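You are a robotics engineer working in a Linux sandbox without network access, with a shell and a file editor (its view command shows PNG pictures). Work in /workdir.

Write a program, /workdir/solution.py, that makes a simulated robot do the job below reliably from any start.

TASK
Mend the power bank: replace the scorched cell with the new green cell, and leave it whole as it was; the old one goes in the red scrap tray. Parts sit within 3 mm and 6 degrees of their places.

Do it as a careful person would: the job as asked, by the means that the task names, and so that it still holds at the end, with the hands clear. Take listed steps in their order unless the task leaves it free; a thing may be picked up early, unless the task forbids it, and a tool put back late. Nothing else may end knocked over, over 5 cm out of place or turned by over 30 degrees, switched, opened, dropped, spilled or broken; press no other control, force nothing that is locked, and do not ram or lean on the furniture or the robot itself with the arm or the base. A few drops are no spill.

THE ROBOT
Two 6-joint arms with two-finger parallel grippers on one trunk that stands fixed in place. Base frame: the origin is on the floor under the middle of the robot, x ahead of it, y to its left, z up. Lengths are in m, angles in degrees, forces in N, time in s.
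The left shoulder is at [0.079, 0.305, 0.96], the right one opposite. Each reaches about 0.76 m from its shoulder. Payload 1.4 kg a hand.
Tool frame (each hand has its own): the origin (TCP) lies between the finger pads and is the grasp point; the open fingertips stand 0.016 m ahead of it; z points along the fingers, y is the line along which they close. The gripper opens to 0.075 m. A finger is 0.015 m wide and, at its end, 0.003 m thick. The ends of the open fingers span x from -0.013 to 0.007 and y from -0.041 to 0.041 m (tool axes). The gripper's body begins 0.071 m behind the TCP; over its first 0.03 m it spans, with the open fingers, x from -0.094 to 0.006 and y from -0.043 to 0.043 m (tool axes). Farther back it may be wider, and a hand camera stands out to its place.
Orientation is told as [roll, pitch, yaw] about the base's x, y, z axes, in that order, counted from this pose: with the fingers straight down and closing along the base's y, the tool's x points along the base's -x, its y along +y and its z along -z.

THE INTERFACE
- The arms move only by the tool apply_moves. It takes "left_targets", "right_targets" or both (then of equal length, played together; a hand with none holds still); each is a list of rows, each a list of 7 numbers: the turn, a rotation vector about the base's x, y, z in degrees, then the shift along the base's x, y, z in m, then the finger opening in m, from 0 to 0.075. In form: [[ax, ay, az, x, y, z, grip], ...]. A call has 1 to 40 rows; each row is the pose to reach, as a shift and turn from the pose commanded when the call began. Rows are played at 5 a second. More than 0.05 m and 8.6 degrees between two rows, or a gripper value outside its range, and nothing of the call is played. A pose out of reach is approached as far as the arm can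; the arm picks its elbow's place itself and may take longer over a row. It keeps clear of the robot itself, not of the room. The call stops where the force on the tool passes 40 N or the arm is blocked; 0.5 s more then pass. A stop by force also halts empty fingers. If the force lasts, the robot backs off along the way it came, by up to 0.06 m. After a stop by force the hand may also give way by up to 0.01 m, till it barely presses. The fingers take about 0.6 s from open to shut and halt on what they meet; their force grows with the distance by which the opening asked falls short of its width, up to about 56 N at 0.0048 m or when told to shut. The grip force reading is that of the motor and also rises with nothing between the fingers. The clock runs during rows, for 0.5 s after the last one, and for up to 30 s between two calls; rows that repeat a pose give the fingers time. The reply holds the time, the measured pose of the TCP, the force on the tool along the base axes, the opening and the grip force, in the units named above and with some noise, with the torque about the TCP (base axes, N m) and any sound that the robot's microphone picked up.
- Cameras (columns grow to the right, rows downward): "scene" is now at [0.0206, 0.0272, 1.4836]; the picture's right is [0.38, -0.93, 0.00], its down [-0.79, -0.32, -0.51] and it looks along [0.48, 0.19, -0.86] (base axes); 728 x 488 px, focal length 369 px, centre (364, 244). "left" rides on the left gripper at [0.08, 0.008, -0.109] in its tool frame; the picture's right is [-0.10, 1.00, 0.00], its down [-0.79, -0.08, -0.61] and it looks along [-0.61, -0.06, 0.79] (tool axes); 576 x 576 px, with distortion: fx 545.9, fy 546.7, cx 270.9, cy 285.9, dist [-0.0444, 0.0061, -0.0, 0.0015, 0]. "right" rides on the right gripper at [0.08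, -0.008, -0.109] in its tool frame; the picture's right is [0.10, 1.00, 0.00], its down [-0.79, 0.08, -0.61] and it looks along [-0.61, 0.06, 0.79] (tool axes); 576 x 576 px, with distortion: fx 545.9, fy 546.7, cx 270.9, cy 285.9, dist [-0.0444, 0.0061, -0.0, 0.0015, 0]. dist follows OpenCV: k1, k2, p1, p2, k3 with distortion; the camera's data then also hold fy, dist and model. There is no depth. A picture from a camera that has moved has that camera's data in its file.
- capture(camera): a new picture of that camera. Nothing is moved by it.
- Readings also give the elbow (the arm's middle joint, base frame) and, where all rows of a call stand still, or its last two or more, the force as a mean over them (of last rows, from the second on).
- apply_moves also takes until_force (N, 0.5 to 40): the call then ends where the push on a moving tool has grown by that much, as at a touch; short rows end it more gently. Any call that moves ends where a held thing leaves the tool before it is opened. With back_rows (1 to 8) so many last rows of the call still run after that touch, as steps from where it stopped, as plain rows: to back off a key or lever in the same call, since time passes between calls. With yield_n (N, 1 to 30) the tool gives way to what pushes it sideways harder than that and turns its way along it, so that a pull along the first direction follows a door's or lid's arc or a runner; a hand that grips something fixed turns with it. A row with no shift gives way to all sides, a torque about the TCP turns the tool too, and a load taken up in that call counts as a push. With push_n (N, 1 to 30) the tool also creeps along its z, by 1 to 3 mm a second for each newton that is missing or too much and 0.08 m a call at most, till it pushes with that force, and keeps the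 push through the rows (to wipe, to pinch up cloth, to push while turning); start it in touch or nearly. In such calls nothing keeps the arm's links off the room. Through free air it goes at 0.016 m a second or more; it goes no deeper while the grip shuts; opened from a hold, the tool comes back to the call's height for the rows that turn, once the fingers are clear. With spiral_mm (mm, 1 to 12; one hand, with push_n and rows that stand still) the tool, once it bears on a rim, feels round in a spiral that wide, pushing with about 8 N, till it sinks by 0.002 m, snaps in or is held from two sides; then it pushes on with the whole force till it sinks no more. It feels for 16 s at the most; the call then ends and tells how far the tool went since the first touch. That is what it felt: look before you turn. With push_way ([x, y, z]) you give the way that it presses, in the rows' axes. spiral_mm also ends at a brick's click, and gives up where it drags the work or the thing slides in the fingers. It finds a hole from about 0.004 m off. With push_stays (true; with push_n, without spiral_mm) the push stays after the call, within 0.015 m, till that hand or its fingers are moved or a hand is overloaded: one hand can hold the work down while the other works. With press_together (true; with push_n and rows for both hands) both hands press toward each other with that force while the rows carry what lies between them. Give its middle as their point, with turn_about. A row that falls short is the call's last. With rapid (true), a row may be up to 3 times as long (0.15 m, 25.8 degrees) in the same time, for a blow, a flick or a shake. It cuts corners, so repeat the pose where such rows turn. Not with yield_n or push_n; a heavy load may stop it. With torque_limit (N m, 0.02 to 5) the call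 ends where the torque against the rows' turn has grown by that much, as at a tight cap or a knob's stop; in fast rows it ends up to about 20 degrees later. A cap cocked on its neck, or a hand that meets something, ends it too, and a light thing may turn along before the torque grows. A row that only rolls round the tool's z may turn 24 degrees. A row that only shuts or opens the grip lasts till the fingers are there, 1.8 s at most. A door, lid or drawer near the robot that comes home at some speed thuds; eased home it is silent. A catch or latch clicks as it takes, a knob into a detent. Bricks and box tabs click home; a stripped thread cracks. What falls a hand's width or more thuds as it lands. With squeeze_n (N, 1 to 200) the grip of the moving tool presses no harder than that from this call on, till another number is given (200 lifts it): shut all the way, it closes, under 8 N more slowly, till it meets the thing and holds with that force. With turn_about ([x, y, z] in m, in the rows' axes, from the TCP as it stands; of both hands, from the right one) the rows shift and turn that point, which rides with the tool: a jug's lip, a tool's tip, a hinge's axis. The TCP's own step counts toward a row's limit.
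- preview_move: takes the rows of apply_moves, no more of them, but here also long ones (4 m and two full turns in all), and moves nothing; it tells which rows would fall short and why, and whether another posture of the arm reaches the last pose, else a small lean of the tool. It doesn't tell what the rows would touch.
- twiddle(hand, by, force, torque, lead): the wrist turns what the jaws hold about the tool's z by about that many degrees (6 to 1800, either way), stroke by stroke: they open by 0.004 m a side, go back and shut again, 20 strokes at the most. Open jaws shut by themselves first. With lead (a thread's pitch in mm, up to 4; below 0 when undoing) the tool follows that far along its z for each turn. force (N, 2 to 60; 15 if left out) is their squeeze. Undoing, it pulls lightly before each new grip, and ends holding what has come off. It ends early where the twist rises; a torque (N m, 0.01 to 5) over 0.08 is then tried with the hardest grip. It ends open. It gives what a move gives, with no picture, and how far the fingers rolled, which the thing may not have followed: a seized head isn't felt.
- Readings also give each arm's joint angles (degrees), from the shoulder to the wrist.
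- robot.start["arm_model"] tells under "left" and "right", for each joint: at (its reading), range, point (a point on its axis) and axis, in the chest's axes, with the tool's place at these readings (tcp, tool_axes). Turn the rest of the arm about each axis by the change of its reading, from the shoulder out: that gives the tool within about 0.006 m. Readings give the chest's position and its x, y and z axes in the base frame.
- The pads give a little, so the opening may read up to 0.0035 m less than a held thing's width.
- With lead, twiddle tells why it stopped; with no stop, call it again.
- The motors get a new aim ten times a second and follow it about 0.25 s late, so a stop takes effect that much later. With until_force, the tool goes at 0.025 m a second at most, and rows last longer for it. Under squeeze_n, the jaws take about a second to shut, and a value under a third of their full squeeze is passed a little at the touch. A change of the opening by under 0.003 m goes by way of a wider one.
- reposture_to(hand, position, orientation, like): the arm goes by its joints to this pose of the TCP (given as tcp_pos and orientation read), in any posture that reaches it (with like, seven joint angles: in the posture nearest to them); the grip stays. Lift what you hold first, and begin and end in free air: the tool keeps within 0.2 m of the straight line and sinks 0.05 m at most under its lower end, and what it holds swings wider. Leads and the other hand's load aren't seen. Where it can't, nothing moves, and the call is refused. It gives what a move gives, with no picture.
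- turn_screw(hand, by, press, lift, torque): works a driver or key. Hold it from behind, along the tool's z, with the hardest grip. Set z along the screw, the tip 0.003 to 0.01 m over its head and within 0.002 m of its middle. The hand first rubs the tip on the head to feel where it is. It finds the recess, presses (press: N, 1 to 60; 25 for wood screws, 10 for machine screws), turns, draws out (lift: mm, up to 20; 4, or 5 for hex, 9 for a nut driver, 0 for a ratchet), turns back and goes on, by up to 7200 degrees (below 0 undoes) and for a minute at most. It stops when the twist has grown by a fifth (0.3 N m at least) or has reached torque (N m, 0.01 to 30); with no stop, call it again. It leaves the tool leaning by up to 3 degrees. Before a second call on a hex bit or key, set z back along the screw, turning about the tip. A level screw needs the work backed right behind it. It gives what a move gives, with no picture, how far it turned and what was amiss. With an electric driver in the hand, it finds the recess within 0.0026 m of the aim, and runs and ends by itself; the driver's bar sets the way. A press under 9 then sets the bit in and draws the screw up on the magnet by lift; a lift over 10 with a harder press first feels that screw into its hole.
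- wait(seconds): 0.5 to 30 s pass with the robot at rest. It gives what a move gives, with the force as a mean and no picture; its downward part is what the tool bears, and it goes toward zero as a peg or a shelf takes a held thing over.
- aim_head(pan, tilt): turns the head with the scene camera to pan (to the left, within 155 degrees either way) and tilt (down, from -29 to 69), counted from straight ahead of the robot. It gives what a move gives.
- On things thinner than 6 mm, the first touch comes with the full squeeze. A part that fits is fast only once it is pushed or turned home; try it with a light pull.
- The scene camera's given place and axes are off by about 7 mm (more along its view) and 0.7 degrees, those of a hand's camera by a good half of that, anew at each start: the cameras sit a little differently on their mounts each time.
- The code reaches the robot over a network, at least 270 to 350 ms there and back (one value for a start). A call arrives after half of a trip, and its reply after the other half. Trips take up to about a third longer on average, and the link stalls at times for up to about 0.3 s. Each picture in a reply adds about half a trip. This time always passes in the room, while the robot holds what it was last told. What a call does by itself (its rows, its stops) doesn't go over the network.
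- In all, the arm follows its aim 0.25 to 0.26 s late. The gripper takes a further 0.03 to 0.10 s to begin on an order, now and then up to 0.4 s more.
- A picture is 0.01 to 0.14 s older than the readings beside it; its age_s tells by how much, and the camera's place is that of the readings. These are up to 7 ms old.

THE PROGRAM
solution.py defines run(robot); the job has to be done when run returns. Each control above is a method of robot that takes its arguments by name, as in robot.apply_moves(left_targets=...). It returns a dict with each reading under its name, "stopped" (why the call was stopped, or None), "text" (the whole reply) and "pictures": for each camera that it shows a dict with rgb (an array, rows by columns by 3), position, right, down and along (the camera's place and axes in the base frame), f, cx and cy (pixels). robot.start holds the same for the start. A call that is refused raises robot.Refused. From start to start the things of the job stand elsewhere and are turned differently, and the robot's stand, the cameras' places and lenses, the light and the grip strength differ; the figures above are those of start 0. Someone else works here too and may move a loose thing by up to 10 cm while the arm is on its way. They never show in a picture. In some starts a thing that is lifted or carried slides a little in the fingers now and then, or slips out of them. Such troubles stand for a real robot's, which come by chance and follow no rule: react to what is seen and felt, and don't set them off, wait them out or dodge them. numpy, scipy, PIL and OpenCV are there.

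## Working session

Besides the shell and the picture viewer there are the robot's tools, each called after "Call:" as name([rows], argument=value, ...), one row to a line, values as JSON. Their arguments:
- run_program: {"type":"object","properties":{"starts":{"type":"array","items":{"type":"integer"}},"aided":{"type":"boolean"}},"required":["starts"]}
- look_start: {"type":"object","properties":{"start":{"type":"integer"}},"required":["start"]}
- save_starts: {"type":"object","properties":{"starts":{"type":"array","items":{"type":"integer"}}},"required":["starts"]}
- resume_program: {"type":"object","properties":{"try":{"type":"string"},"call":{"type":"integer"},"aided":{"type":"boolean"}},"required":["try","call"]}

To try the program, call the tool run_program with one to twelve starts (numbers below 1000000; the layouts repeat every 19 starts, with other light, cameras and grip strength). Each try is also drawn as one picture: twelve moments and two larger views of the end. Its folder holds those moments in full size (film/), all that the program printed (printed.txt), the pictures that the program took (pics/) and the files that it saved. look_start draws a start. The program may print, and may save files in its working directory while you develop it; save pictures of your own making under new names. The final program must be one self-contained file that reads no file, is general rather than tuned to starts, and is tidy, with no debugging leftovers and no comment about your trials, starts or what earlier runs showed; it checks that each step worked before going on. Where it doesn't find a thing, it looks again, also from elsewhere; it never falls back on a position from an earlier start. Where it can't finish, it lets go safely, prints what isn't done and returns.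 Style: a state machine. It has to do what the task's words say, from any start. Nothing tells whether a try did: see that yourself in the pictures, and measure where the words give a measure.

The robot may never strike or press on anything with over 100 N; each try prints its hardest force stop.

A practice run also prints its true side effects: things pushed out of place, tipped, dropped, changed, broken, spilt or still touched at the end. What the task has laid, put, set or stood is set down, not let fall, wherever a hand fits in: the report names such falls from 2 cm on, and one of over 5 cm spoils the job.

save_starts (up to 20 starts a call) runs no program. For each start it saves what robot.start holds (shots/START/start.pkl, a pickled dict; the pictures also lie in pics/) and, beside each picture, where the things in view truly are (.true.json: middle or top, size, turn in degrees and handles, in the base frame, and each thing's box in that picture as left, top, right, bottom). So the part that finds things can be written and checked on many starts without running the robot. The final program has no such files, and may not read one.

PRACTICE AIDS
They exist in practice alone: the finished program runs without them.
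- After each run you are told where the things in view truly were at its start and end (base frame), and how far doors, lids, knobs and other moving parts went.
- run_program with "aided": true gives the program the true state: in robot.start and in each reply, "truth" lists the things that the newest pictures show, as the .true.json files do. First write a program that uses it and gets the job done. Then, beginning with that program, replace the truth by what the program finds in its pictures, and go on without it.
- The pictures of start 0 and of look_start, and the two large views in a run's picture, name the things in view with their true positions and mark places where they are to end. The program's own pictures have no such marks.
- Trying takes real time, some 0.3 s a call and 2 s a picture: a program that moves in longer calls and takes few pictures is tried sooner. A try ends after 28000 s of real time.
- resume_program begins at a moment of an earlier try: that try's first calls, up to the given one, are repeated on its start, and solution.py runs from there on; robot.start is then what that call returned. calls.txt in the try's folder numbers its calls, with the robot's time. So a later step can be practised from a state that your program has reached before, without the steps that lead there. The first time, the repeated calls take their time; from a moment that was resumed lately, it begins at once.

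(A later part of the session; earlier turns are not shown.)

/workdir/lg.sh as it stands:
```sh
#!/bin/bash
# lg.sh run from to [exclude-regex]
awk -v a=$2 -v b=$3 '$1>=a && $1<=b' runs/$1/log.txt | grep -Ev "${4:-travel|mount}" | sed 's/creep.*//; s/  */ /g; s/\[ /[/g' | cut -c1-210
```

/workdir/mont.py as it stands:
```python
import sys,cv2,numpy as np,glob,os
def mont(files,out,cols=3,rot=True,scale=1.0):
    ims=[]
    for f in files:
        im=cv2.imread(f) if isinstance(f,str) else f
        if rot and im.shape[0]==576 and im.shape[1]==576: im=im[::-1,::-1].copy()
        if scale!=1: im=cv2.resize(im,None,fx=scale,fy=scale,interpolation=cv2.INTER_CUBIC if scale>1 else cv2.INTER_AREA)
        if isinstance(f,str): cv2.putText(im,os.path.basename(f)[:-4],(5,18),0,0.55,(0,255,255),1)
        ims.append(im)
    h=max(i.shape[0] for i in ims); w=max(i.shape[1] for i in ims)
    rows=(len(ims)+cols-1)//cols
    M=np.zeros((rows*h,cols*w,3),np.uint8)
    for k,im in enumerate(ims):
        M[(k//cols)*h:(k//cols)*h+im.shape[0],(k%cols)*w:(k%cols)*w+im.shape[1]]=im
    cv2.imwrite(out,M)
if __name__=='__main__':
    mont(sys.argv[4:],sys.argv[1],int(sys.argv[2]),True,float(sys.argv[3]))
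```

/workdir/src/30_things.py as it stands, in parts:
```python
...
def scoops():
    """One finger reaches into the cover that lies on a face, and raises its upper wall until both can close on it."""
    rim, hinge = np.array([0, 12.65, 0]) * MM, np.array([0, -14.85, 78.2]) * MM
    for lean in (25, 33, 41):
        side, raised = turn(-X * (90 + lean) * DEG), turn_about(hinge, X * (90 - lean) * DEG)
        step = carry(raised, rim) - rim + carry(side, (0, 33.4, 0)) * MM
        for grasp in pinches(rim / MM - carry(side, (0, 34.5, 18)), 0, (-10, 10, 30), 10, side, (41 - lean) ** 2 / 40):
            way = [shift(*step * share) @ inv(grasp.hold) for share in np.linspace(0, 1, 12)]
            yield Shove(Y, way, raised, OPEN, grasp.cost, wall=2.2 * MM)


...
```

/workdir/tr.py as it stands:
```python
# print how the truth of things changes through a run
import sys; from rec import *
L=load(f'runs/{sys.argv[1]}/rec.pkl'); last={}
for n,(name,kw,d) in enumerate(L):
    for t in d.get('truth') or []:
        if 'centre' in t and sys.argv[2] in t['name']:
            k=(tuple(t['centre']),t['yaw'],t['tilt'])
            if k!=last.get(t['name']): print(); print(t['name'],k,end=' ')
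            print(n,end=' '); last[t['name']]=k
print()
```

```bash
cd /workdir; python story.py 018 all 34 | sed 's/the fingers did not close well on the cover/badclose/g; s/the cover //g; s/neither hand can put on the table/noplan/g; s/was stopped in row//g'
```

```text
# 018_start57 cpu 198 l2>+z0 
  22 DROP cover [-20 -97 145] !25 slipped out of the fingers (-y1 m0.75 [-59 -99 15]) l15>-z42 SHOVE@39 !41 badclose l36>+x0 !47 is not where it was (-y0 m0.93 [-58 -103 14]) l14>-z32 SHOVE@55 !57 badclose l39>+x0 !63 is not where it was (-y0 m0.93 [-62 -115 13]) l6>-z32 SHOVE@71 (-z0 m0.65 [-205 69 38]) l36>+x0 (+x0 m0.65 [-36 -149 58]) r16>+z0 r13>+z0
# 018_start58 cpu 332 r3>+z0 
  25 DROP cover [-88 -103 119] !28 slipped out of the fingers (-y0 m0.62 [-109 -85 15]) r12>-z40 SHOVE@42 !44 badclose (-y0 m0.69 [-108 -86 16]) l27>-x0 l24>-x0 !57 is not where it was (-y5 m0.62 [-131 -64 24]) l2>-z38 (-y0 m0.74 [-109 -91 15]) r2>-z41 SHOVE@67 !69 badclose (-y0 m0.70 [-108 -92 16]) l26>-x0 !76 is not where it was (-y5 m0.63 [-128 -71 23]) l0>-y43 (+y0 m0.75 [-103 -95 15]) r2>-z41 SHOVE@86 !88 badclose (+y0 m0.69 [-102 -97 16]) l28>+x0 !95 is not where it was (+y0 m0.79 [-97 -94 14]) r12>-z41 SHOVE@107 !109 badclose l25>+x0
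# 018_start59 cpu 303 l1>+z0 
  26 DROP cover [1 -90 147] !29 slipped out of the fingers (+y0 m0.68 [35 -100 14]) l5>+y0 SHOVE@47 (+y0 m0.70 [7 -93 14]) l7>+y0 SHOVE@64 (+y0 m0.74 [75 -110 14]) l16>-z24 SHOVE@81 !84 slipped out of the fingers (+y0 m0.65 [63 -157 15]) l2>-z32 SHOVE@101 !103 badclose l24>-x0 !109 is not where it was (+y0 m0.73 [52 -202 15]) l0>-z40 SHOVE@123 !125 badclose l24>-x0 !131 is not where it was 
  The cover is nowhere to be seen.
# 018_start60 cpu 29 r3>+z0 
  21 DROP cover [-14 -84 125] !24 slipped out of the fingers (+z0 m0.78 [8 -85 39]) r1>+z0
# 018_start62 cpu 187 r3>+z0 
  24 DROP cover [3 -127 157] !27 slipped out of the fingers (+y0 m0.90 [1 -185 14]) r13>-z40 SHOVE@41 !43 badclose r22>+x0 !49 is not where it was (+y0 m0.90 [2 -230 15]) r12>-z33 SHOVE@57 !59 badclose r22>+x0 !65 is not where it was 
  The cover is nowhere to be seen.
# 018_start65 cpu 285 l1>+z0 
  24 DROP cover [3 -65 152] !27 slipped out of the fingers (+y1 m0.71 [43 -168 15]) l14>-z31 SHOVE@44 !46 badclose l22>-x0 !51 the way is out of the left arm's reach (-z0 m0.46 [-43 -192 36]) l29>-z0 !59 is not where it was (-z1 m0.59 [-42 -192 36]) l29>-x0 (+y0 m0.84 [22 -204 14]) l2>-z32 SHOVE@76 !78 badclose l22>-x0 !84 is not where it was !112 the left arm was kept from its goal
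# 018_start71 cpu 254 (+z0 m0.82 [-204 -80 12]) r3>+z0 
  31 DROP cover [-15 -72 147] !34 slipped out of the fingers (-y7 m0.87 [32 -89 22]) r14>-z39 SHOVE@50 !52 badclose r36>+x0 !58 is not where it was (-y0 m0.95 [35 -111 14]) r16>-z32 SHOVE@65 !67 badclose r31>-x0 !73 is not where it was (-y0 m0.96 [41 -116 14]) r19>-z32 SHOVE@79 !81 badclose l35>-x0 l32>-x0 !94 is not where it was (-y0 m0.82 [39 -110 15]) l16>-z33 SHOVE@99 !101 badclose l33>-x0 !107 is not where it was (+y0 m0.81 [42 -120 14]) l12>-z24 !112 something holds the left arm back (+y0 m0.64 [40 -121 15]) l11>-z24
# 018_start72 cpu 377 (+z0 m0.74 [-206 -79 11]) r9>+z0 
  30 DROP cover [-7 -143 148] !33 slipped out of the fingers (-y0 m0.85 [54 -133 14]) r2>-z40 SHOVE@48 !50 badclose r30>-z0 !56 is not where it was (-z40 m0.44 [30 -143 52]) r29>+x0 (-y0 m0.95 [19 -102 15]) r16>-y0 SHOVE@64 (-y0 m0.86 [50 -93 14]) r2>-z40 SHOVE@82 !84 badclose r22>-x0 !90 is not where it was (-y0 m0.86 [51 -110 14]) r12>-z32 SHOVE@102 !104 badclose r19>-x0 !110 is not where it was (-y0 m0.90 [48 -112 13]) r2>-z41 SHOVE@117 !119 badclose r22>-x0 !125 the way is out of the right arm's reach (+y0 m0.75 [43 -95 14])
```

```bash
cd /workdir && for x in "57 39 43" "57 71 75" "58 42 46" "62 41 45" "65 44 48" "72 48 52" "59 81 84"; do set -- $x; echo "# $1"; ./lg.sh 018_start$1 $2 $3 "travel|==|plan" | cut -c1-110; done; ls runs/018_start72/pics | head -60 | tr '\n' ' '
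```

```text
# 57
 39 mv l 2 t 109.4 [-61.7 -108.6 47.9] F [0.6, -0.1, -0.2] gap 74.8 0.1 
 40 mv l 13 t 112.9 [-53.4 -88. 75.8] F [-0.3, 0.5, -1.3] gap 74.8 0.1 
 41 mv l 5 t 115.3 [-54.9 -87.9 75.6] F [-1.5, -0.4, -0.3] gap 14.7 0.0 
 41 too high 0.04
 41 TROUBLE the fingers did not close well on the cover
 42 mv l 2 t 117.0 [-53.4 -87.3 77.6] F [-0.4, 0.7, -0.3] gap 2.1 34.5 
 43 mv l 5 t 118.9 [-53.3 -87.7 77. ] F [-0.6, -0.3, -0.6] gap 23.9 0.0 
# 57
 71 mv l 2 t 224.3 [-68.2 -122.6 45.3] F [0.8, 0.5, -0.3] gap 75.0 0.2 
 72 mv l 13 t 227.8 [-58.6 -95.3 77.1] F [-0.4, -0.8, -1.0] gap 75.0 0.6 
 73 mv l 5 t 230.8 [-52.6 -89.1 82.5] F [0.2, 0.5, 2.5] gap 2.3 1.8 
 73 too high 2.91
 74 mv l 8 t 233.3 [-55.8 -89.2 97.9] F [0.0, 0.0, -0.1] gap 1.9 31.8 
 75 hold cover 0.57 [-1.33 0.17 0.03 0.44 1.42 1.63] 0.68 [-2.14 0.67 0.27 -7.19 0.25 6.29] mid [-43.35 -80.84
 75 vise 0.79 383 corr [-0.1 -0.02 0.01 -0.72 0.46 -0.61] 
# 58
 42 mv r 2 t 127.1 [-107.1 -98.8 50.9] F [-1.1, -1.1, -0.4] gap 75.0 0.0 
 43 mv r 13 t 130.6 [-101.6 -78.4 73.4] F [0.4, 0.8, -1.1] gap 75.0 0.0 
 44 mv r 5 t 132.5 [-101.4 -78.7 72.1] F [-2.1, -5.1, 0.9] gap 29.0 0.3 
 44 too high -5.91
 44 TROUBLE the fingers did not close well on the cover
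 45 mv r 2 t 133.7 [-102.2 -74.7 76.7] F [-0.3, 0.9, -0.1] gap 1.9 41.9 
 46 mv r 5 t 135.5 [-102.1 -74.9 76. ] F [0.0, 0.3, 0.5] gap 23.9 0.7 
# 62
 41 mv r 2 t 110.5 [10. -174.8 48.6] F [1.4, -0.9, -0.9] gap 75.0 0.0 
 42 mv r 13 t 114.0 [11.1 -196.5 76.4] F [0.2, 0.5, -0.9] gap 75.0 0.1 
 43 mv r 5 t 116.5 [11.1 -196.4 77.4] F [4.6, 0.6, -1.0] gap 21.1 0.1 
 43 too high 0.55
 43 TROUBLE the fingers did not close well on the cover
 44 mv r 2 t 117.7 [11.4 -196.9 77.4] F [1.1, -0.7, -0.4] gap 0.0 29.4 
 45 mv r 5 t 119.5 [11.5 -197.2 77.5] F [-0.7, -0.1, 0.6] gap 24.0 0.2 
# 65
 44 mv l 2 t 114.5 [43.3 -159.9 45.8] F [-0.5, 0.0, -0.3] gap 74.6 0.1 
 45 mv l 13 t 118.0 [28.7 -184.4 80.4] F [0.7, 0.5, -0.6] gap 74.6 0.1 
 46 mv l 5 t 119.9 [28.7 -184.7 80.7] F [-3.1, 0.2, 0.8] gap 26.8 0.1 
 46 too high -0.05
 46 TROUBLE the fingers did not close well on the cover
 47 mv l 2 t 121.1 [28.9 -184.6 81.3] F [2.0, 0.7, -0.2] gap 0.0 39.1 
 48 mv l 5 t 122.9 [28.7 -184.6 81.4] F [-1.2, 0.9, -0.7] gap 23.9 0.1 
# 72
 48 mv r 2 t 140.6 [59.6 -144.2 47.4] F [1.1, -0.3, 0.2] gap 75.1 0.0 
 49 mv r 13 t 144.1 [44.3 -129.2 74.2] F [-0.1, -0.3, 0.0] gap 75.1 0.1 
 50 mv r 5 t 146.8 [44.2 -130.4 73.3] F [-2.2, -0.7, -0.2] gap 10.4 0.1 
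 50 too high -2.0
 50 TROUBLE the fingers did not close well on the cover
 51 mv r 2 t 148.6 [43.1 -128.9 75.8] F [0.7, -0.1, 0.2] gap 1.6 35.5 
 52 mv r 5 t 150.4 [43. -129.5 75.5] F [-0.6, 0.3, -0.5] gap 24.7 0.1 
# 59
 81 mv l 2 t 264.4 [72.1 -102.9 41.3] F [0.6, 0.6, -0.2] gap 75.0 0.0 
 82 mv l 13 t 267.9 [61.4 -140.9 80.2] F [1.3, 0.2, 0.3] gap 75.0 0.0 
 83 mv l 5 t 270.9 [61.2 -141.4 79.3] F [4.4, -1.2, -0.7] gap 0.0 16.6 
 83 too high -2.6
 84 mv l 8 t 273.4 [61.2 -142.3 95.4] F [-0.7, 0.1, -0.7] gap 0.0 16.3 
 84 TROUBLE the cover slipped out of the fingers
000_left.json 000_left.png 000_right.json 000_right.png 000_scene.json 000_scene.png 006_scene.json 006_scene.png 009_right.json 009_right.png 011_right.json 011_right.png 014_right.json 014_right.png 018_scene.json 018_scene.png 021_right.json 021_right.png 024_right.json 024_right.png 027_right.json 027_right.png 029_right.json 029_right.png 037_right.json 037_right.png 039_scene.json 039_scene.png 053_scene.json 053_scene.png 056_right.json 056_right.png 059_right.json 059_right.png 061_right.json 061_right.png 074_right.json 074_right.png 078_right.json 078_right.png 083_right.json 083_right.png 085_right.json 085_right.png 094_scene.json 094_scene.png 096_right.json 096_right.png 099_right.json 099_right.png 101_right.json 101_right.png 114_right.json 114_right.png 119_scene.json 119_scene.png 121_right.json 121_right.png 124_right.json 124_right.png 
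```

```bash
cd /workdir && ls runs/018_start62/*.jpg runs/018_start65/*.jpg runs/018_start59/*.jpg | sed 's/runs.018_start//; s/.jpg//; s/\/f0*/\//' | tr '\n' ' '; ./lg.sh 018_start62 28 41 "travel|==|mv|vise" | cut -c1-170; ./lg.sh 018_start65 28 44 "travel|==|mv|vise" | cut -c1-170
```

```text
59/4 59/6 59/8 59/10 59/12 59/14 59/23 59/25 59/35 59/37 59/39 59/41 59/54 59/56 59/58 59/61 59/71 59/73 59/75 59/78 59/90 59/92 59/94 59/96 59/108 59/112 59/114 59/116 59/118 59/130 59/134 59/136 59/138 59/140 59/142 59/144 59/146 59/148 59/150 59/152 59/154 59/156 59/158 59/160 59/162 59/164 59/166 59/168 59/170 59/172 59/174 59/176 59/178 59/180 59/182 59/184 59/186 59/188 59/190 62/4 62/6 62/8 62/10 62/12 62/14 62/21 62/23 62/33 62/35 62/37 62/39 62/48 62/51 62/53 62/64 62/70 62/72 62/74 62/76 62/78 62/80 62/82 62/84 62/86 62/88 62/90 62/92 62/94 62/96 62/98 62/100 62/102 62/104 62/106 62/108 62/110 62/112 62/114 62/116 62/118 62/120 62/122 62/124 65/4 65/6 65/8 65/10 65/12 65/14 65/21 65/23 65/33 65/35 65/37 65/40 65/51 65/54 65/56 65/58 65/62 65/64 65/67 65/71 65/73 65/83 65/89 65/91 65/93 65/95 65/97 65/99 65/101 65/103 65/105 65/107 65/109 65/111 65/117 65/119 65/121 65/123 65/125 65/127 65/129 65/131 65/133 65/135 65/137 65/139 65/145 65/147 65/149 65/151 65/153 65/155 65/157 65/159 65/161 65/163 65/165 65/167 65/174 65/176 65/178 65/180 65/182 65/184 65/186 65/188 65/190 65/192 65/194 65/196 65/202 65/204 65/206 65/208 65/210 65/212 65/214 65/216 65/218 65/220 65/222 65/224  33 sightings cover | +y0 s1.32 m0.90 [4. -182. 15.] | -y0 s1.04 m0.89 [4. -182. 15.] TRUE [3. -183. 15.] yaw 1.0 tilt 90
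 35 mount 0.79 [-0.45 -0.05 0.06 -1.34 1.61 -2.51]
 35 sightings cover | +y0 s1.22 m0.90 [1. -185. 14.] | +y0 s1.22 m0.90 [1. -185. 14.] TRUE [3. -183. 15.] yaw 1.0 tilt 90
 35 plan cover 12.58 right tool z [-0.5 -0.57 -0.65] at [8.62 34.41 26.8 ] goal -z40 [139. 1. -0. 1. -184. 68.]
 37 mount 0.71 [-0.31 -0.01 0.23 -1.33 1.69 -2.48]
 37 measure cover True 0.89 115 [-0.65 0.15 0.28 0.37 0.34 3.26] mid [1.44 -187.96 14.45] TRUE [3. -183. 15.] yaw 1.0 tilt 90
 39 mount 0.68 [-0.34 -0.03 0.14 -1.33 1.62 -2.46]
 39 measure cover True 0.88 120 [-0.03 0.09 0.12 0.05 0.31 -0.26] mid [1.55 -187.69 14.78] TRUE [3. -183. 15.] yaw 1.0 tilt 90
 33 sightings cover | +y0 s1.26 m0.92 [44. -165. 15.] | +y2 s1.11 m0.92 [44. -164. 13.] TRUE [42.43 -165.46 15. ] yaw -30.0 tilt 90
 35 mount 0.9 [0.12 0.45 -0.13 -2.71 0.55 -1.7 ]
 35 sightings cover | +y1 s0.86 m0.71 [43. -168. 15.] | +y0 s0.72 m0.72 [43. -168. 15.] TRUE [42.43 -165.46 15. ] yaw -30.0 tilt 90
 35 plan cover 13.82 left tool z [-0.11 -0.54 -0.84] at [-3.68 30.42 29.6 ] goal -z31 [144. -39. -11. 38. -176. 74.]
 37 mount 0.82 [0.14 0.54 -0.11 -2.67 0.52 -1.65]
 37 measure cover True 0.89 126 [-1.36 0.19 0.37 -0.56 -0.06 2.27] mid [41.35 -169.28 15.83] TRUE [42.43 -165.46 15. ] yaw -30.0 tilt 90
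 40 mount 0.76 [0.08 0.49 -0.09 -2.7 0.56 -1.65]
 40 measure cover True 0.88 126 [-0.28 -0.04 -0.04 0.7 -0.73 0.23] mid [41.82 -169.82 15.29] TRUE [42.43 -165.46 15. ] yaw -30.0 tilt 90
```

```bash
cd /workdir && python mont.py v/a.png 4 0.52 runs/018_start62/f00{35,39,51}.jpg runs/018_start65/f00{35,40}.jpg runs/018_start59/f0078.jpg runs/018_start72/f0046.jpg runs/018_start57/f0069.jpg
```

```text
[ WARN:0@0.151] global loadsave.cpp:275 findDecoder imread_('runs/018_start72/f0046.jpg'): can't open/read file: check file path/integrity
Traceback (most recent call last):
  File "/workdir/mont.py", line 17, in <module>
    mont(sys.argv[4:],sys.argv[1],int(sys.argv[2]),True,float(sys.argv[3]))
    ~~~~^^^^^^^^^^^^^^^^^^^^^^^^^^^^^^^^^^^^^^^^^^^^^^^^^^^^^^^^^^^^^^^^^^^
  File "/workdir/mont.py", line 6, in mont
    if rot and im.shape[0]==576 and im.shape[1]==576: im=im[::-1,::-1].copy()
               ^^^^^^^^
AttributeError: 'NoneType' object has no attribute 'shape'
```

View /workdir/v/a.png

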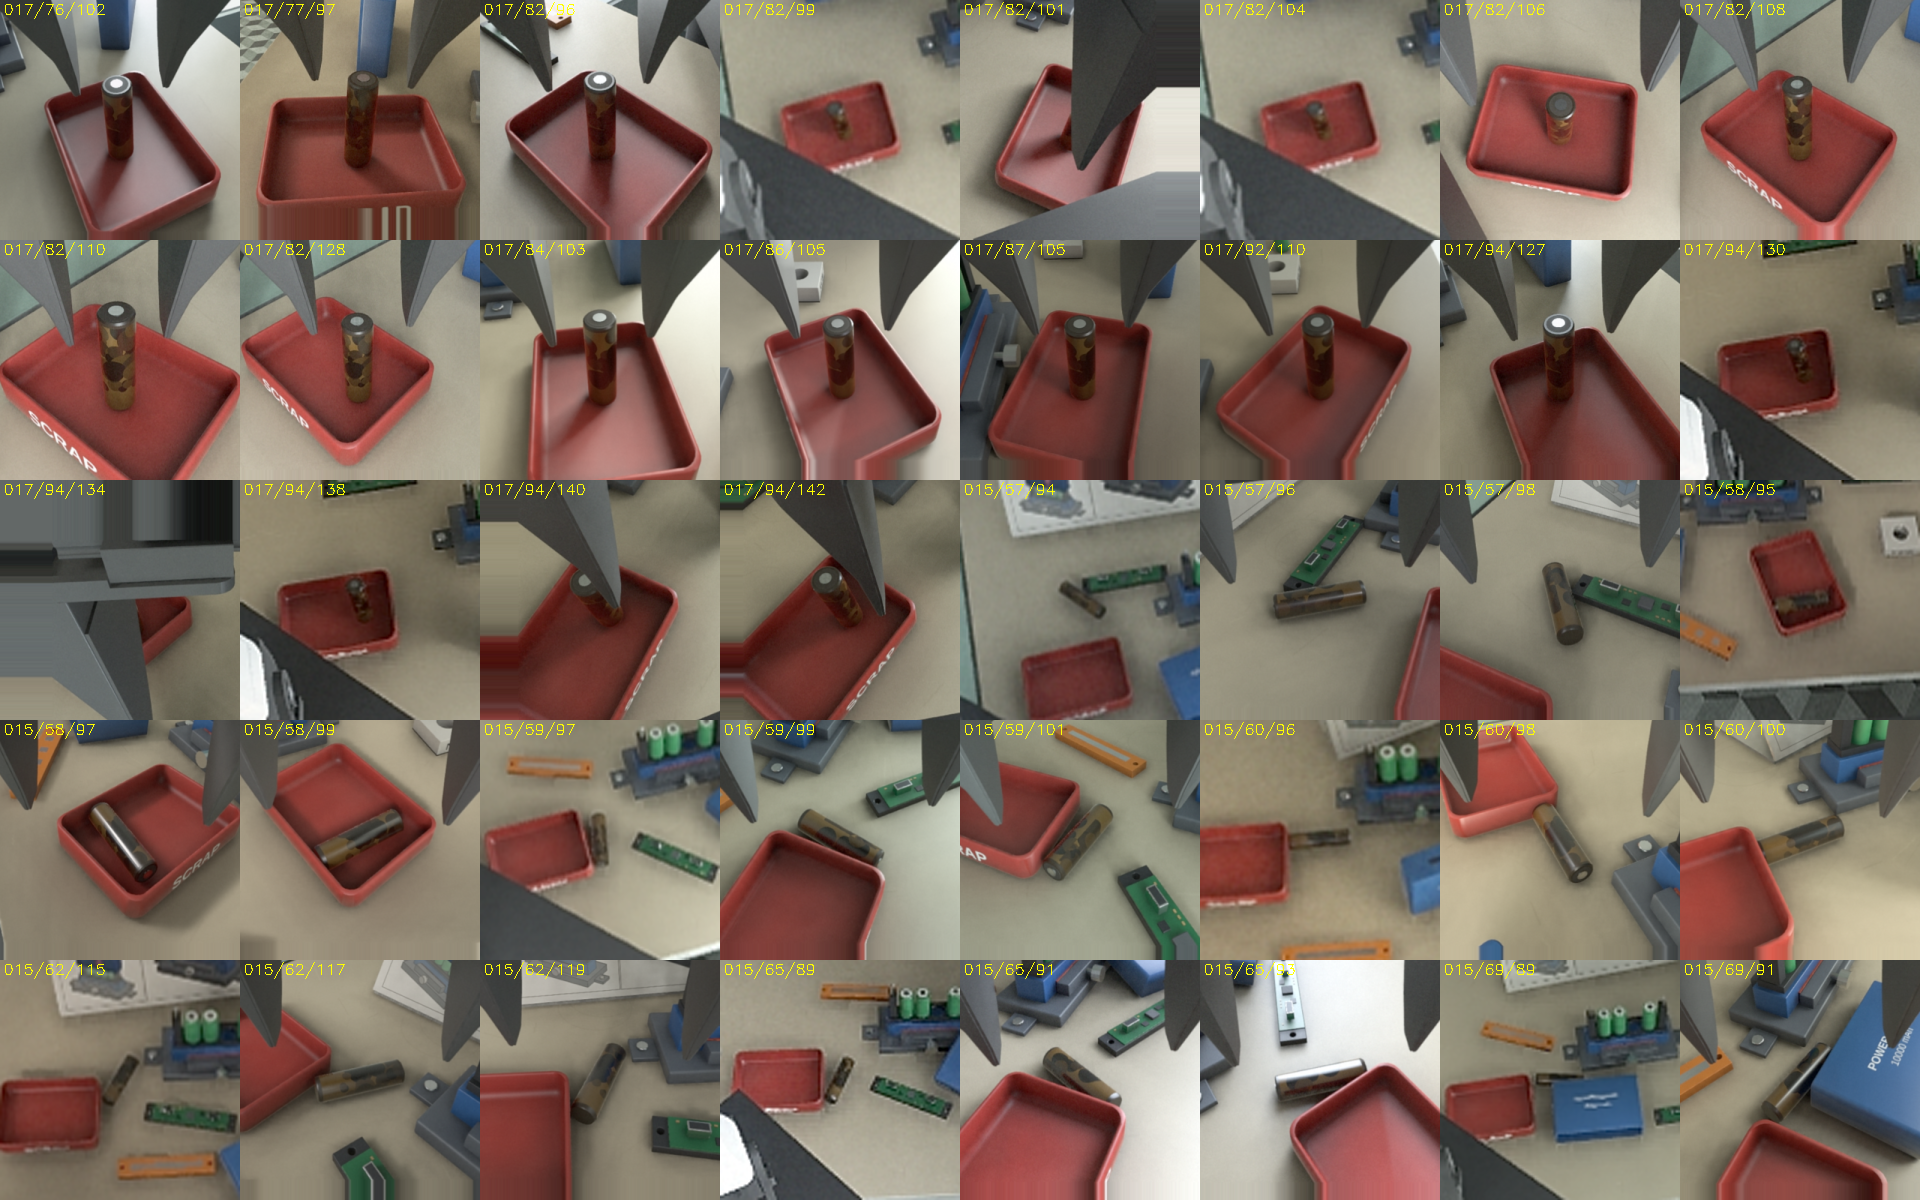

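```bash
cd /workdir && sed -i 's/mont(sys.argv\[4:\]/mont([f for f in sys.argv[4:] if os.path.exists(f)]/' mont.py && python mont.py v/a.png 4 0.5 runs/018_start62/f00{35,39,51}.jpg runs/018_start65/f00{35,40}.jpg runs/018_start59/f0078.jpg runs/018_start72/f004[45].jpg runs/018_start57/f0069.jpg
```

```text
(no output)
```

View /workdir/v/a.png

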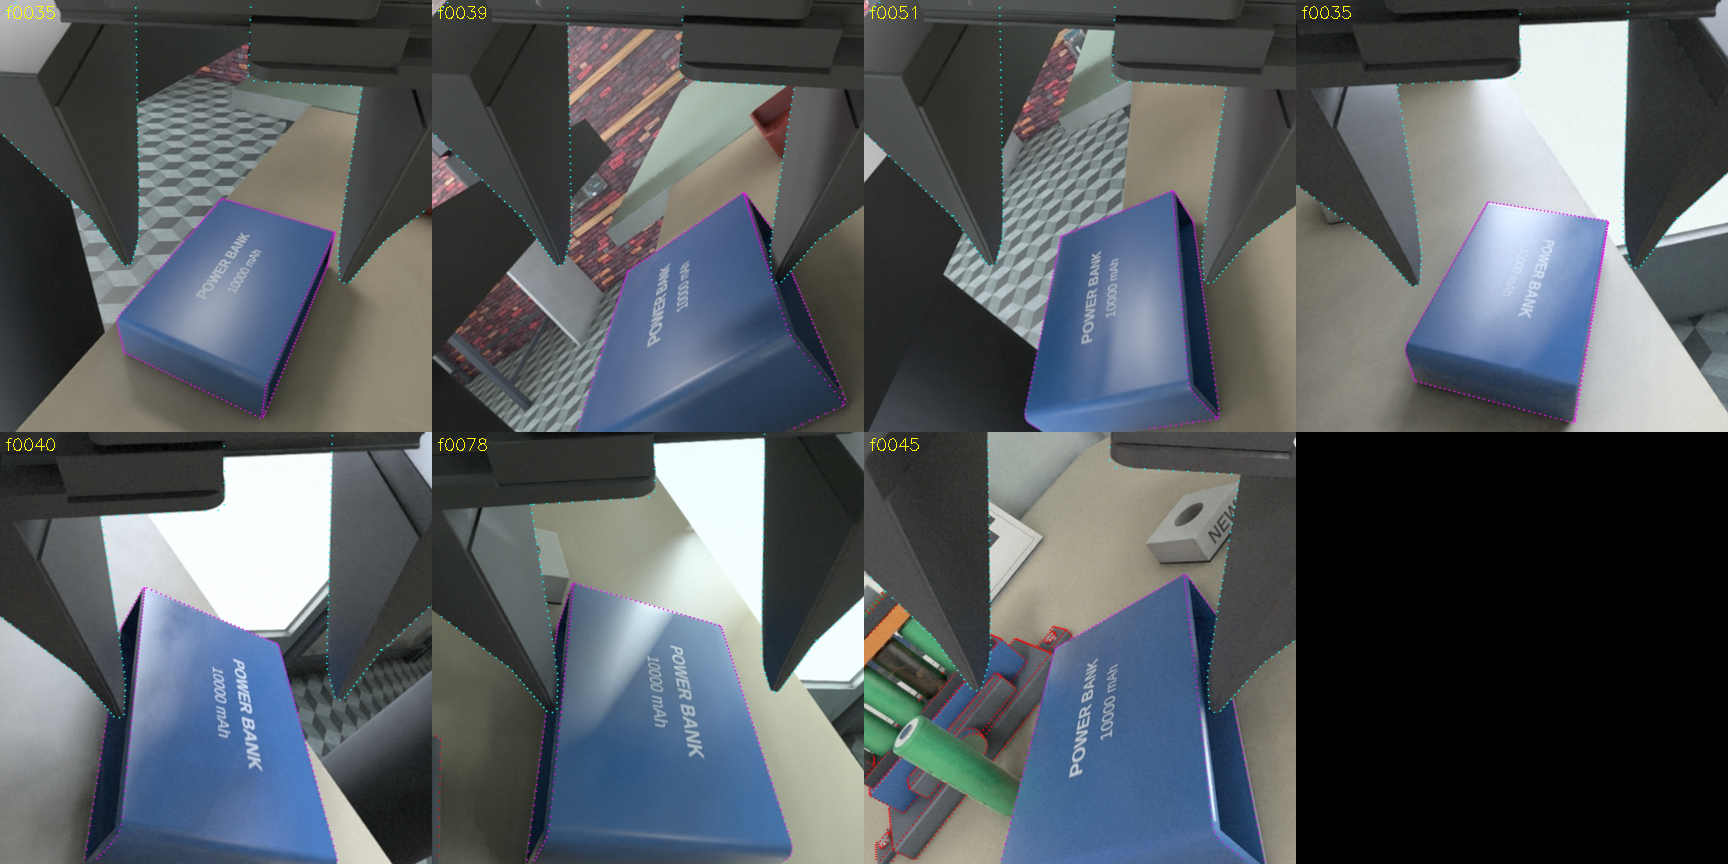

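```bash
cd /workdir && python tr.py 018_start71 new | cut -c1-120; ./lg.sh 018_start71 86 113 "==|vise|mount|sight" | cut -c1-130 | head -50
```

```text
new green cell ((0.278, -0.134, 0.763), 117.0, 0) 0 1 2 3 4 5 6 7 8 9 10 11 12 13 14 15 16 17 18 19 20 21 22 23 24 25 26
new green cell ((0.279, -0.133, 0.763), 117.0, 2) 133 134 
new green cell ((0.208, -0.195, 0.012), -153.0, 90) 135 
new green cell ((0.215, -0.192, 0.009), 27.0, 90) 136 137 138 139 140 141 142 143 144 145 146 
 86 mv l 26 t 299.1 [-74. 1.8 181.7] F [0.0, -0.7, -0.4] gap 75.0 0.0 
 87 travel left 0.0 [59.87 39.29 39.29]
 88 mv l 11 t 303.6 [-35.8 -21.4 170.1] F [-1.3, 1.8, -0.7] gap 75.0 0.0 
 89 travel left 0.0 [40.88 35.41 35.41]
 90 mv l 13 t 308.7 [-51.4 8.5 157.2] F [0.7, -0.2, 0.6] gap 75.0 0.0 
 91 plan cover 32.39 left tool z [0.51 0.62 -0.6 ] at [-11.67 -0. 12.46] goal -x0 [24. 88. -24. -58. -128. 58.]
 91 travel left 1.02 [33.32 9.13 9.13]
 92 mv l 18 t 318.0 [-21.1 -141.7 88. ] F [-0.9, -0.2, 1.9] gap 52.0 0.2 
 93 measure cover False 0.18 22 [0.22 -0.71 -1.21 -1.02 10.22 -6.38] mid [31.91 -100.17 40.13] TRUE [38. -111. 15.] yaw 23.0 tilt 
 94 mv l 5 t 334.0 [-58.7 -169. 105.9] F [0.3, -1.0, -0.5] gap 52.0 0.1 
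 94 TROUBLE the cover is not where it was
 94 plan cover 16.47 left tool z [0.28 0.63 -0.72] at [-8.62 -30.47 29.57] goal -z33 [-144. -29. 8. 36. -102. 73.]
 94 travel left 1.05 [10. 10. 10.]
 95 mv l 10 t 339.5 [2.3 -161. 77.7] F [-0.4, 1.6, 0.5] gap 75.0 0.0 
 96 measure cover True 0.79 118 [-0.28 0.37 -0.05 -0.88 -0.53 0.18] mid [38.77 -110.44 14.95] TRUE [38. -111. 15.] yaw 23.0 tilt 9
 97 mv l 7 t 343.0 [26.7 -131.2 52.5] F [-0.8, 2.1, 0.4] gap 75.0 0.1 
 98 measure cover True 0.73 109 [0.09 -0.15 -0.11 -0.59 -0.48 -0.39] mid [38.28 -111.07 15.48] TRUE [38. -111. 15.] yaw 23.0 tilt 
 99 mv l 3 t 345.5 [34.1 -123.1 46.1] F [-1.2, 0.3, 1.0] gap 75.0 0.1 
 100 mv l 13 t 349.2 [22.1 -96.2 77.8] F [-0.6, -1.6, -1.2] gap 75.0 0.1 
 101 mv l 5 t 351.2 [22.1 -97.3 76.7] F [-1.9, 3.2, 0.9] gap 35.0 0.3 
 101 too high -4.03
 101 TROUBLE the fingers did not close well on the cover
 102 mv l 2 t 352.5 [25.3 -94.3 82.2] F [0.8, -3.4, -2.7] gap 1.8 47.6 
 103 mv l 5 t 354.5 [25.9 -94.3 82.4] F [-0.4, 0.6, 0.5] gap 23.9 0.2 
 104 mv l 8 t 357.0 [-0.1 -122.4 110.9] F [0.8, -1.4, -0.8] gap 23.9 0.1 
 104 plan cover 33.31 left tool z [0.51 0.63 -0.59] at [-11.67 -0. 12.46] goal -x0 [24. 88. -24. -58. -128. 58.]
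 104 travel left 0.9 [10. 10. 10.]
 105 mv l 9 t 362.9 [-22.5 -140.2 86.9] F [-1.9, 1.9, 2.2] gap 52.0 0.1 
 106 measure cover False 0.08 10 [-0.06 -0.77 -1.16 -1.21 5.81 -3.62] mid [27.47 -90.2 41.23] TRUE [40. -121. 15.] yaw 18.0 tilt 9
 107 mv l 5 t 377.8 [-58.8 -168.1 103.3] F [1.4, -0.2, -0.7] gap 52.0 0.0 
 107 TROUBLE the cover is not where it was
 107 plan cover 12.42 left tool z [0.29 -0.34 -0.89] at [-3.68 26.13 31.78] goal -z24 [154. 24. 6. 48. -139. 77.]
 107 travel left 0.92 [10. 10. 12.67]
 108 mv l 20 t 385.0 [3. -101.2 89.3] F [1.0, -0.6, 1.3] gap 75.0 0.0 
 109 measure cover False 0.64 117 [-0.01 0.01 0.36 -2.1 1.03 0.43] mid [40.32 -121.37 15.4 ] TRUE [40. -121. 15.] yaw 18.0 tilt 90
 110 mv l 7 t 396.2 [17.9 -106.2 73.2] F [0.2, 3.2, 9.0] gap 74.5 0.0 
 111 mv l 4 t 397.9 [26.1 -119.6 39.2] F [-0.1, 0.3, 0.2] gap 75.0 0.1 
 112 mv l 4 t 399.6 [28.5 -113.4 47.3] F [-0.3, 0.1, -0.4] gap 75.0 0.0 
 112 TROUBLE something holds the left arm back
 112 plan cover 11.37 left tool z [0.3 -0.34 -0.89] at [-3.68 26.13 31.78] goal -z24 [154. 23. 6. 46. -140. 78.]
 112 travel left 2.79 [-1.22 -1.22 14.24]
 113 mv l 10 t 403.6 [1.8 -101.6 87.5] F [2.2, -0.7, 0.2] gap 75.0 0.1 
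```

```bash
cd /workdir && ./lg.sh 018_start71 114 146 "==|vise|mount|sight|measure" | cut -c1-110 | grep -v "mv l [2-7] " | head -30; ls runs/018_start71/film; python mont.py v/a.png 3 0.6 runs/018_start71/f0109.jpg $(ls runs/018_start71/film/*.png | sed -n '10p;11p')
```

```text
 115 mv l 8 t 414.8 [29.1 -120.5 50.2] F [-0.3, -0.6, -0.4] gap 75.0 0.0 
 124 mv l 13 t 441.7 [52.9 -162.7 83.4] F [1.5, -1.4, 0.5] gap 75.0 0.1 
 125 too high 1.41
 125 TROUBLE the fingers did not close well on the cover
 128 mv l 8 t 450.0 [22.8 -160.2 125.3] F [0.6, -1.5, -0.4] gap 23.9 0.1 
 128 plan cover 29.49 left tool z [0.77 -0.02 -0.63] at [-11.67 -0. 12.46] goal -x0 [24. 88. -24. -58. -128. 5
 128 travel left 0.12 [26.4 11.06 11.06]
 129 mv l 13 t 456.0 [-11.6 -164.7 94.5] F [-1.1, -0.1, 0.9] gap 52.0 0.0 
 131 TROUBLE the cover is not where it was
 131 plan cover 19.72 right tool z [-0.02 0.45 -0.89] at [-1.71 -25.57 32.04] goal -z24 [-152. -34. 7. 48. -13
 131 travel left 0.0 [62.69 33.53 64.16]
 132 mv l 24 t 475.4 [-376. -203.4 276. ] F [0.0, -0.4, -0.1] gap 52.0 0.1 
 132 travel right 1.7 [67.43 -1.12 -1.12]
 133 mv r 29 t 484.3 [74. -178.1 95.3] F [0.5, 0.8, 1.6] gap 74.5 0.1 
 135 mv r 7 t 487.5 [60.8 -165.4 51.3] F [-1.0, -0.7, 0.4] gap 74.7 0.1 heard: thud, thud
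 136 mv r 2 t 488.8 [58.8 -164.6 51.1] F [0.3, 0.5, -0.7] gap 74.7 0.1 
 138 mv r 3 t 491.0 [56. -161.2 40.6] F [-1.1, 0.3, 0.8] gap 74.7 0.1 
 139 mv r 2 t 492.4 [54. -159.1 40. ] F [0.0, -1.3, 0.4] gap 74.7 0.0 
 140 mv r 2 t 493.7 [54.8 -159.3 39.8] F [0.5, 0.3, -0.4] gap 74.7 0.1 
 141 mv r 13 t 497.3 [39. -122. 79.3] F [-0.4, -0.2, -0.4] gap 74.7 0.1 
 142 mv r 5 t 499.3 [38.1 -120.3 81.2] F [0.5, 0.1, -0.1] gap 26.9 0.0 
 142 too high 1.22
 142 TROUBLE the fingers did not close well on the cover
 143 mv r 2 t 500.5 [38.7 -119. 82.2] F [1.2, 3.7, -1.3] gap 0.2 0.1 
 144 mv r 5 t 502.5 [38.9 -118.5 81.9] F [-0.7, 0.2, -0.1] gap 24.2 0.0 
 145 mv r 8 t 505.1 [53.1 -134.5 126.8] F [2.2, 3.6, -0.8] gap 24.2 0.1 
 145 travel right 0.22 [11.13 11.13 69.23]
 146 mv r 29 t 513.7 [334.8 -204.1 279.1] F [-0.1, -0.5, -1.0] gap 24.2 0.0 
00_0s.png
01_20s.png
02_38s.png
03_65s.png
04_87s.png
05_108s.png
06_145s.png
07_220s.png
08_277s.png
09_352s.png
10_420s.png
11_514s.png
```

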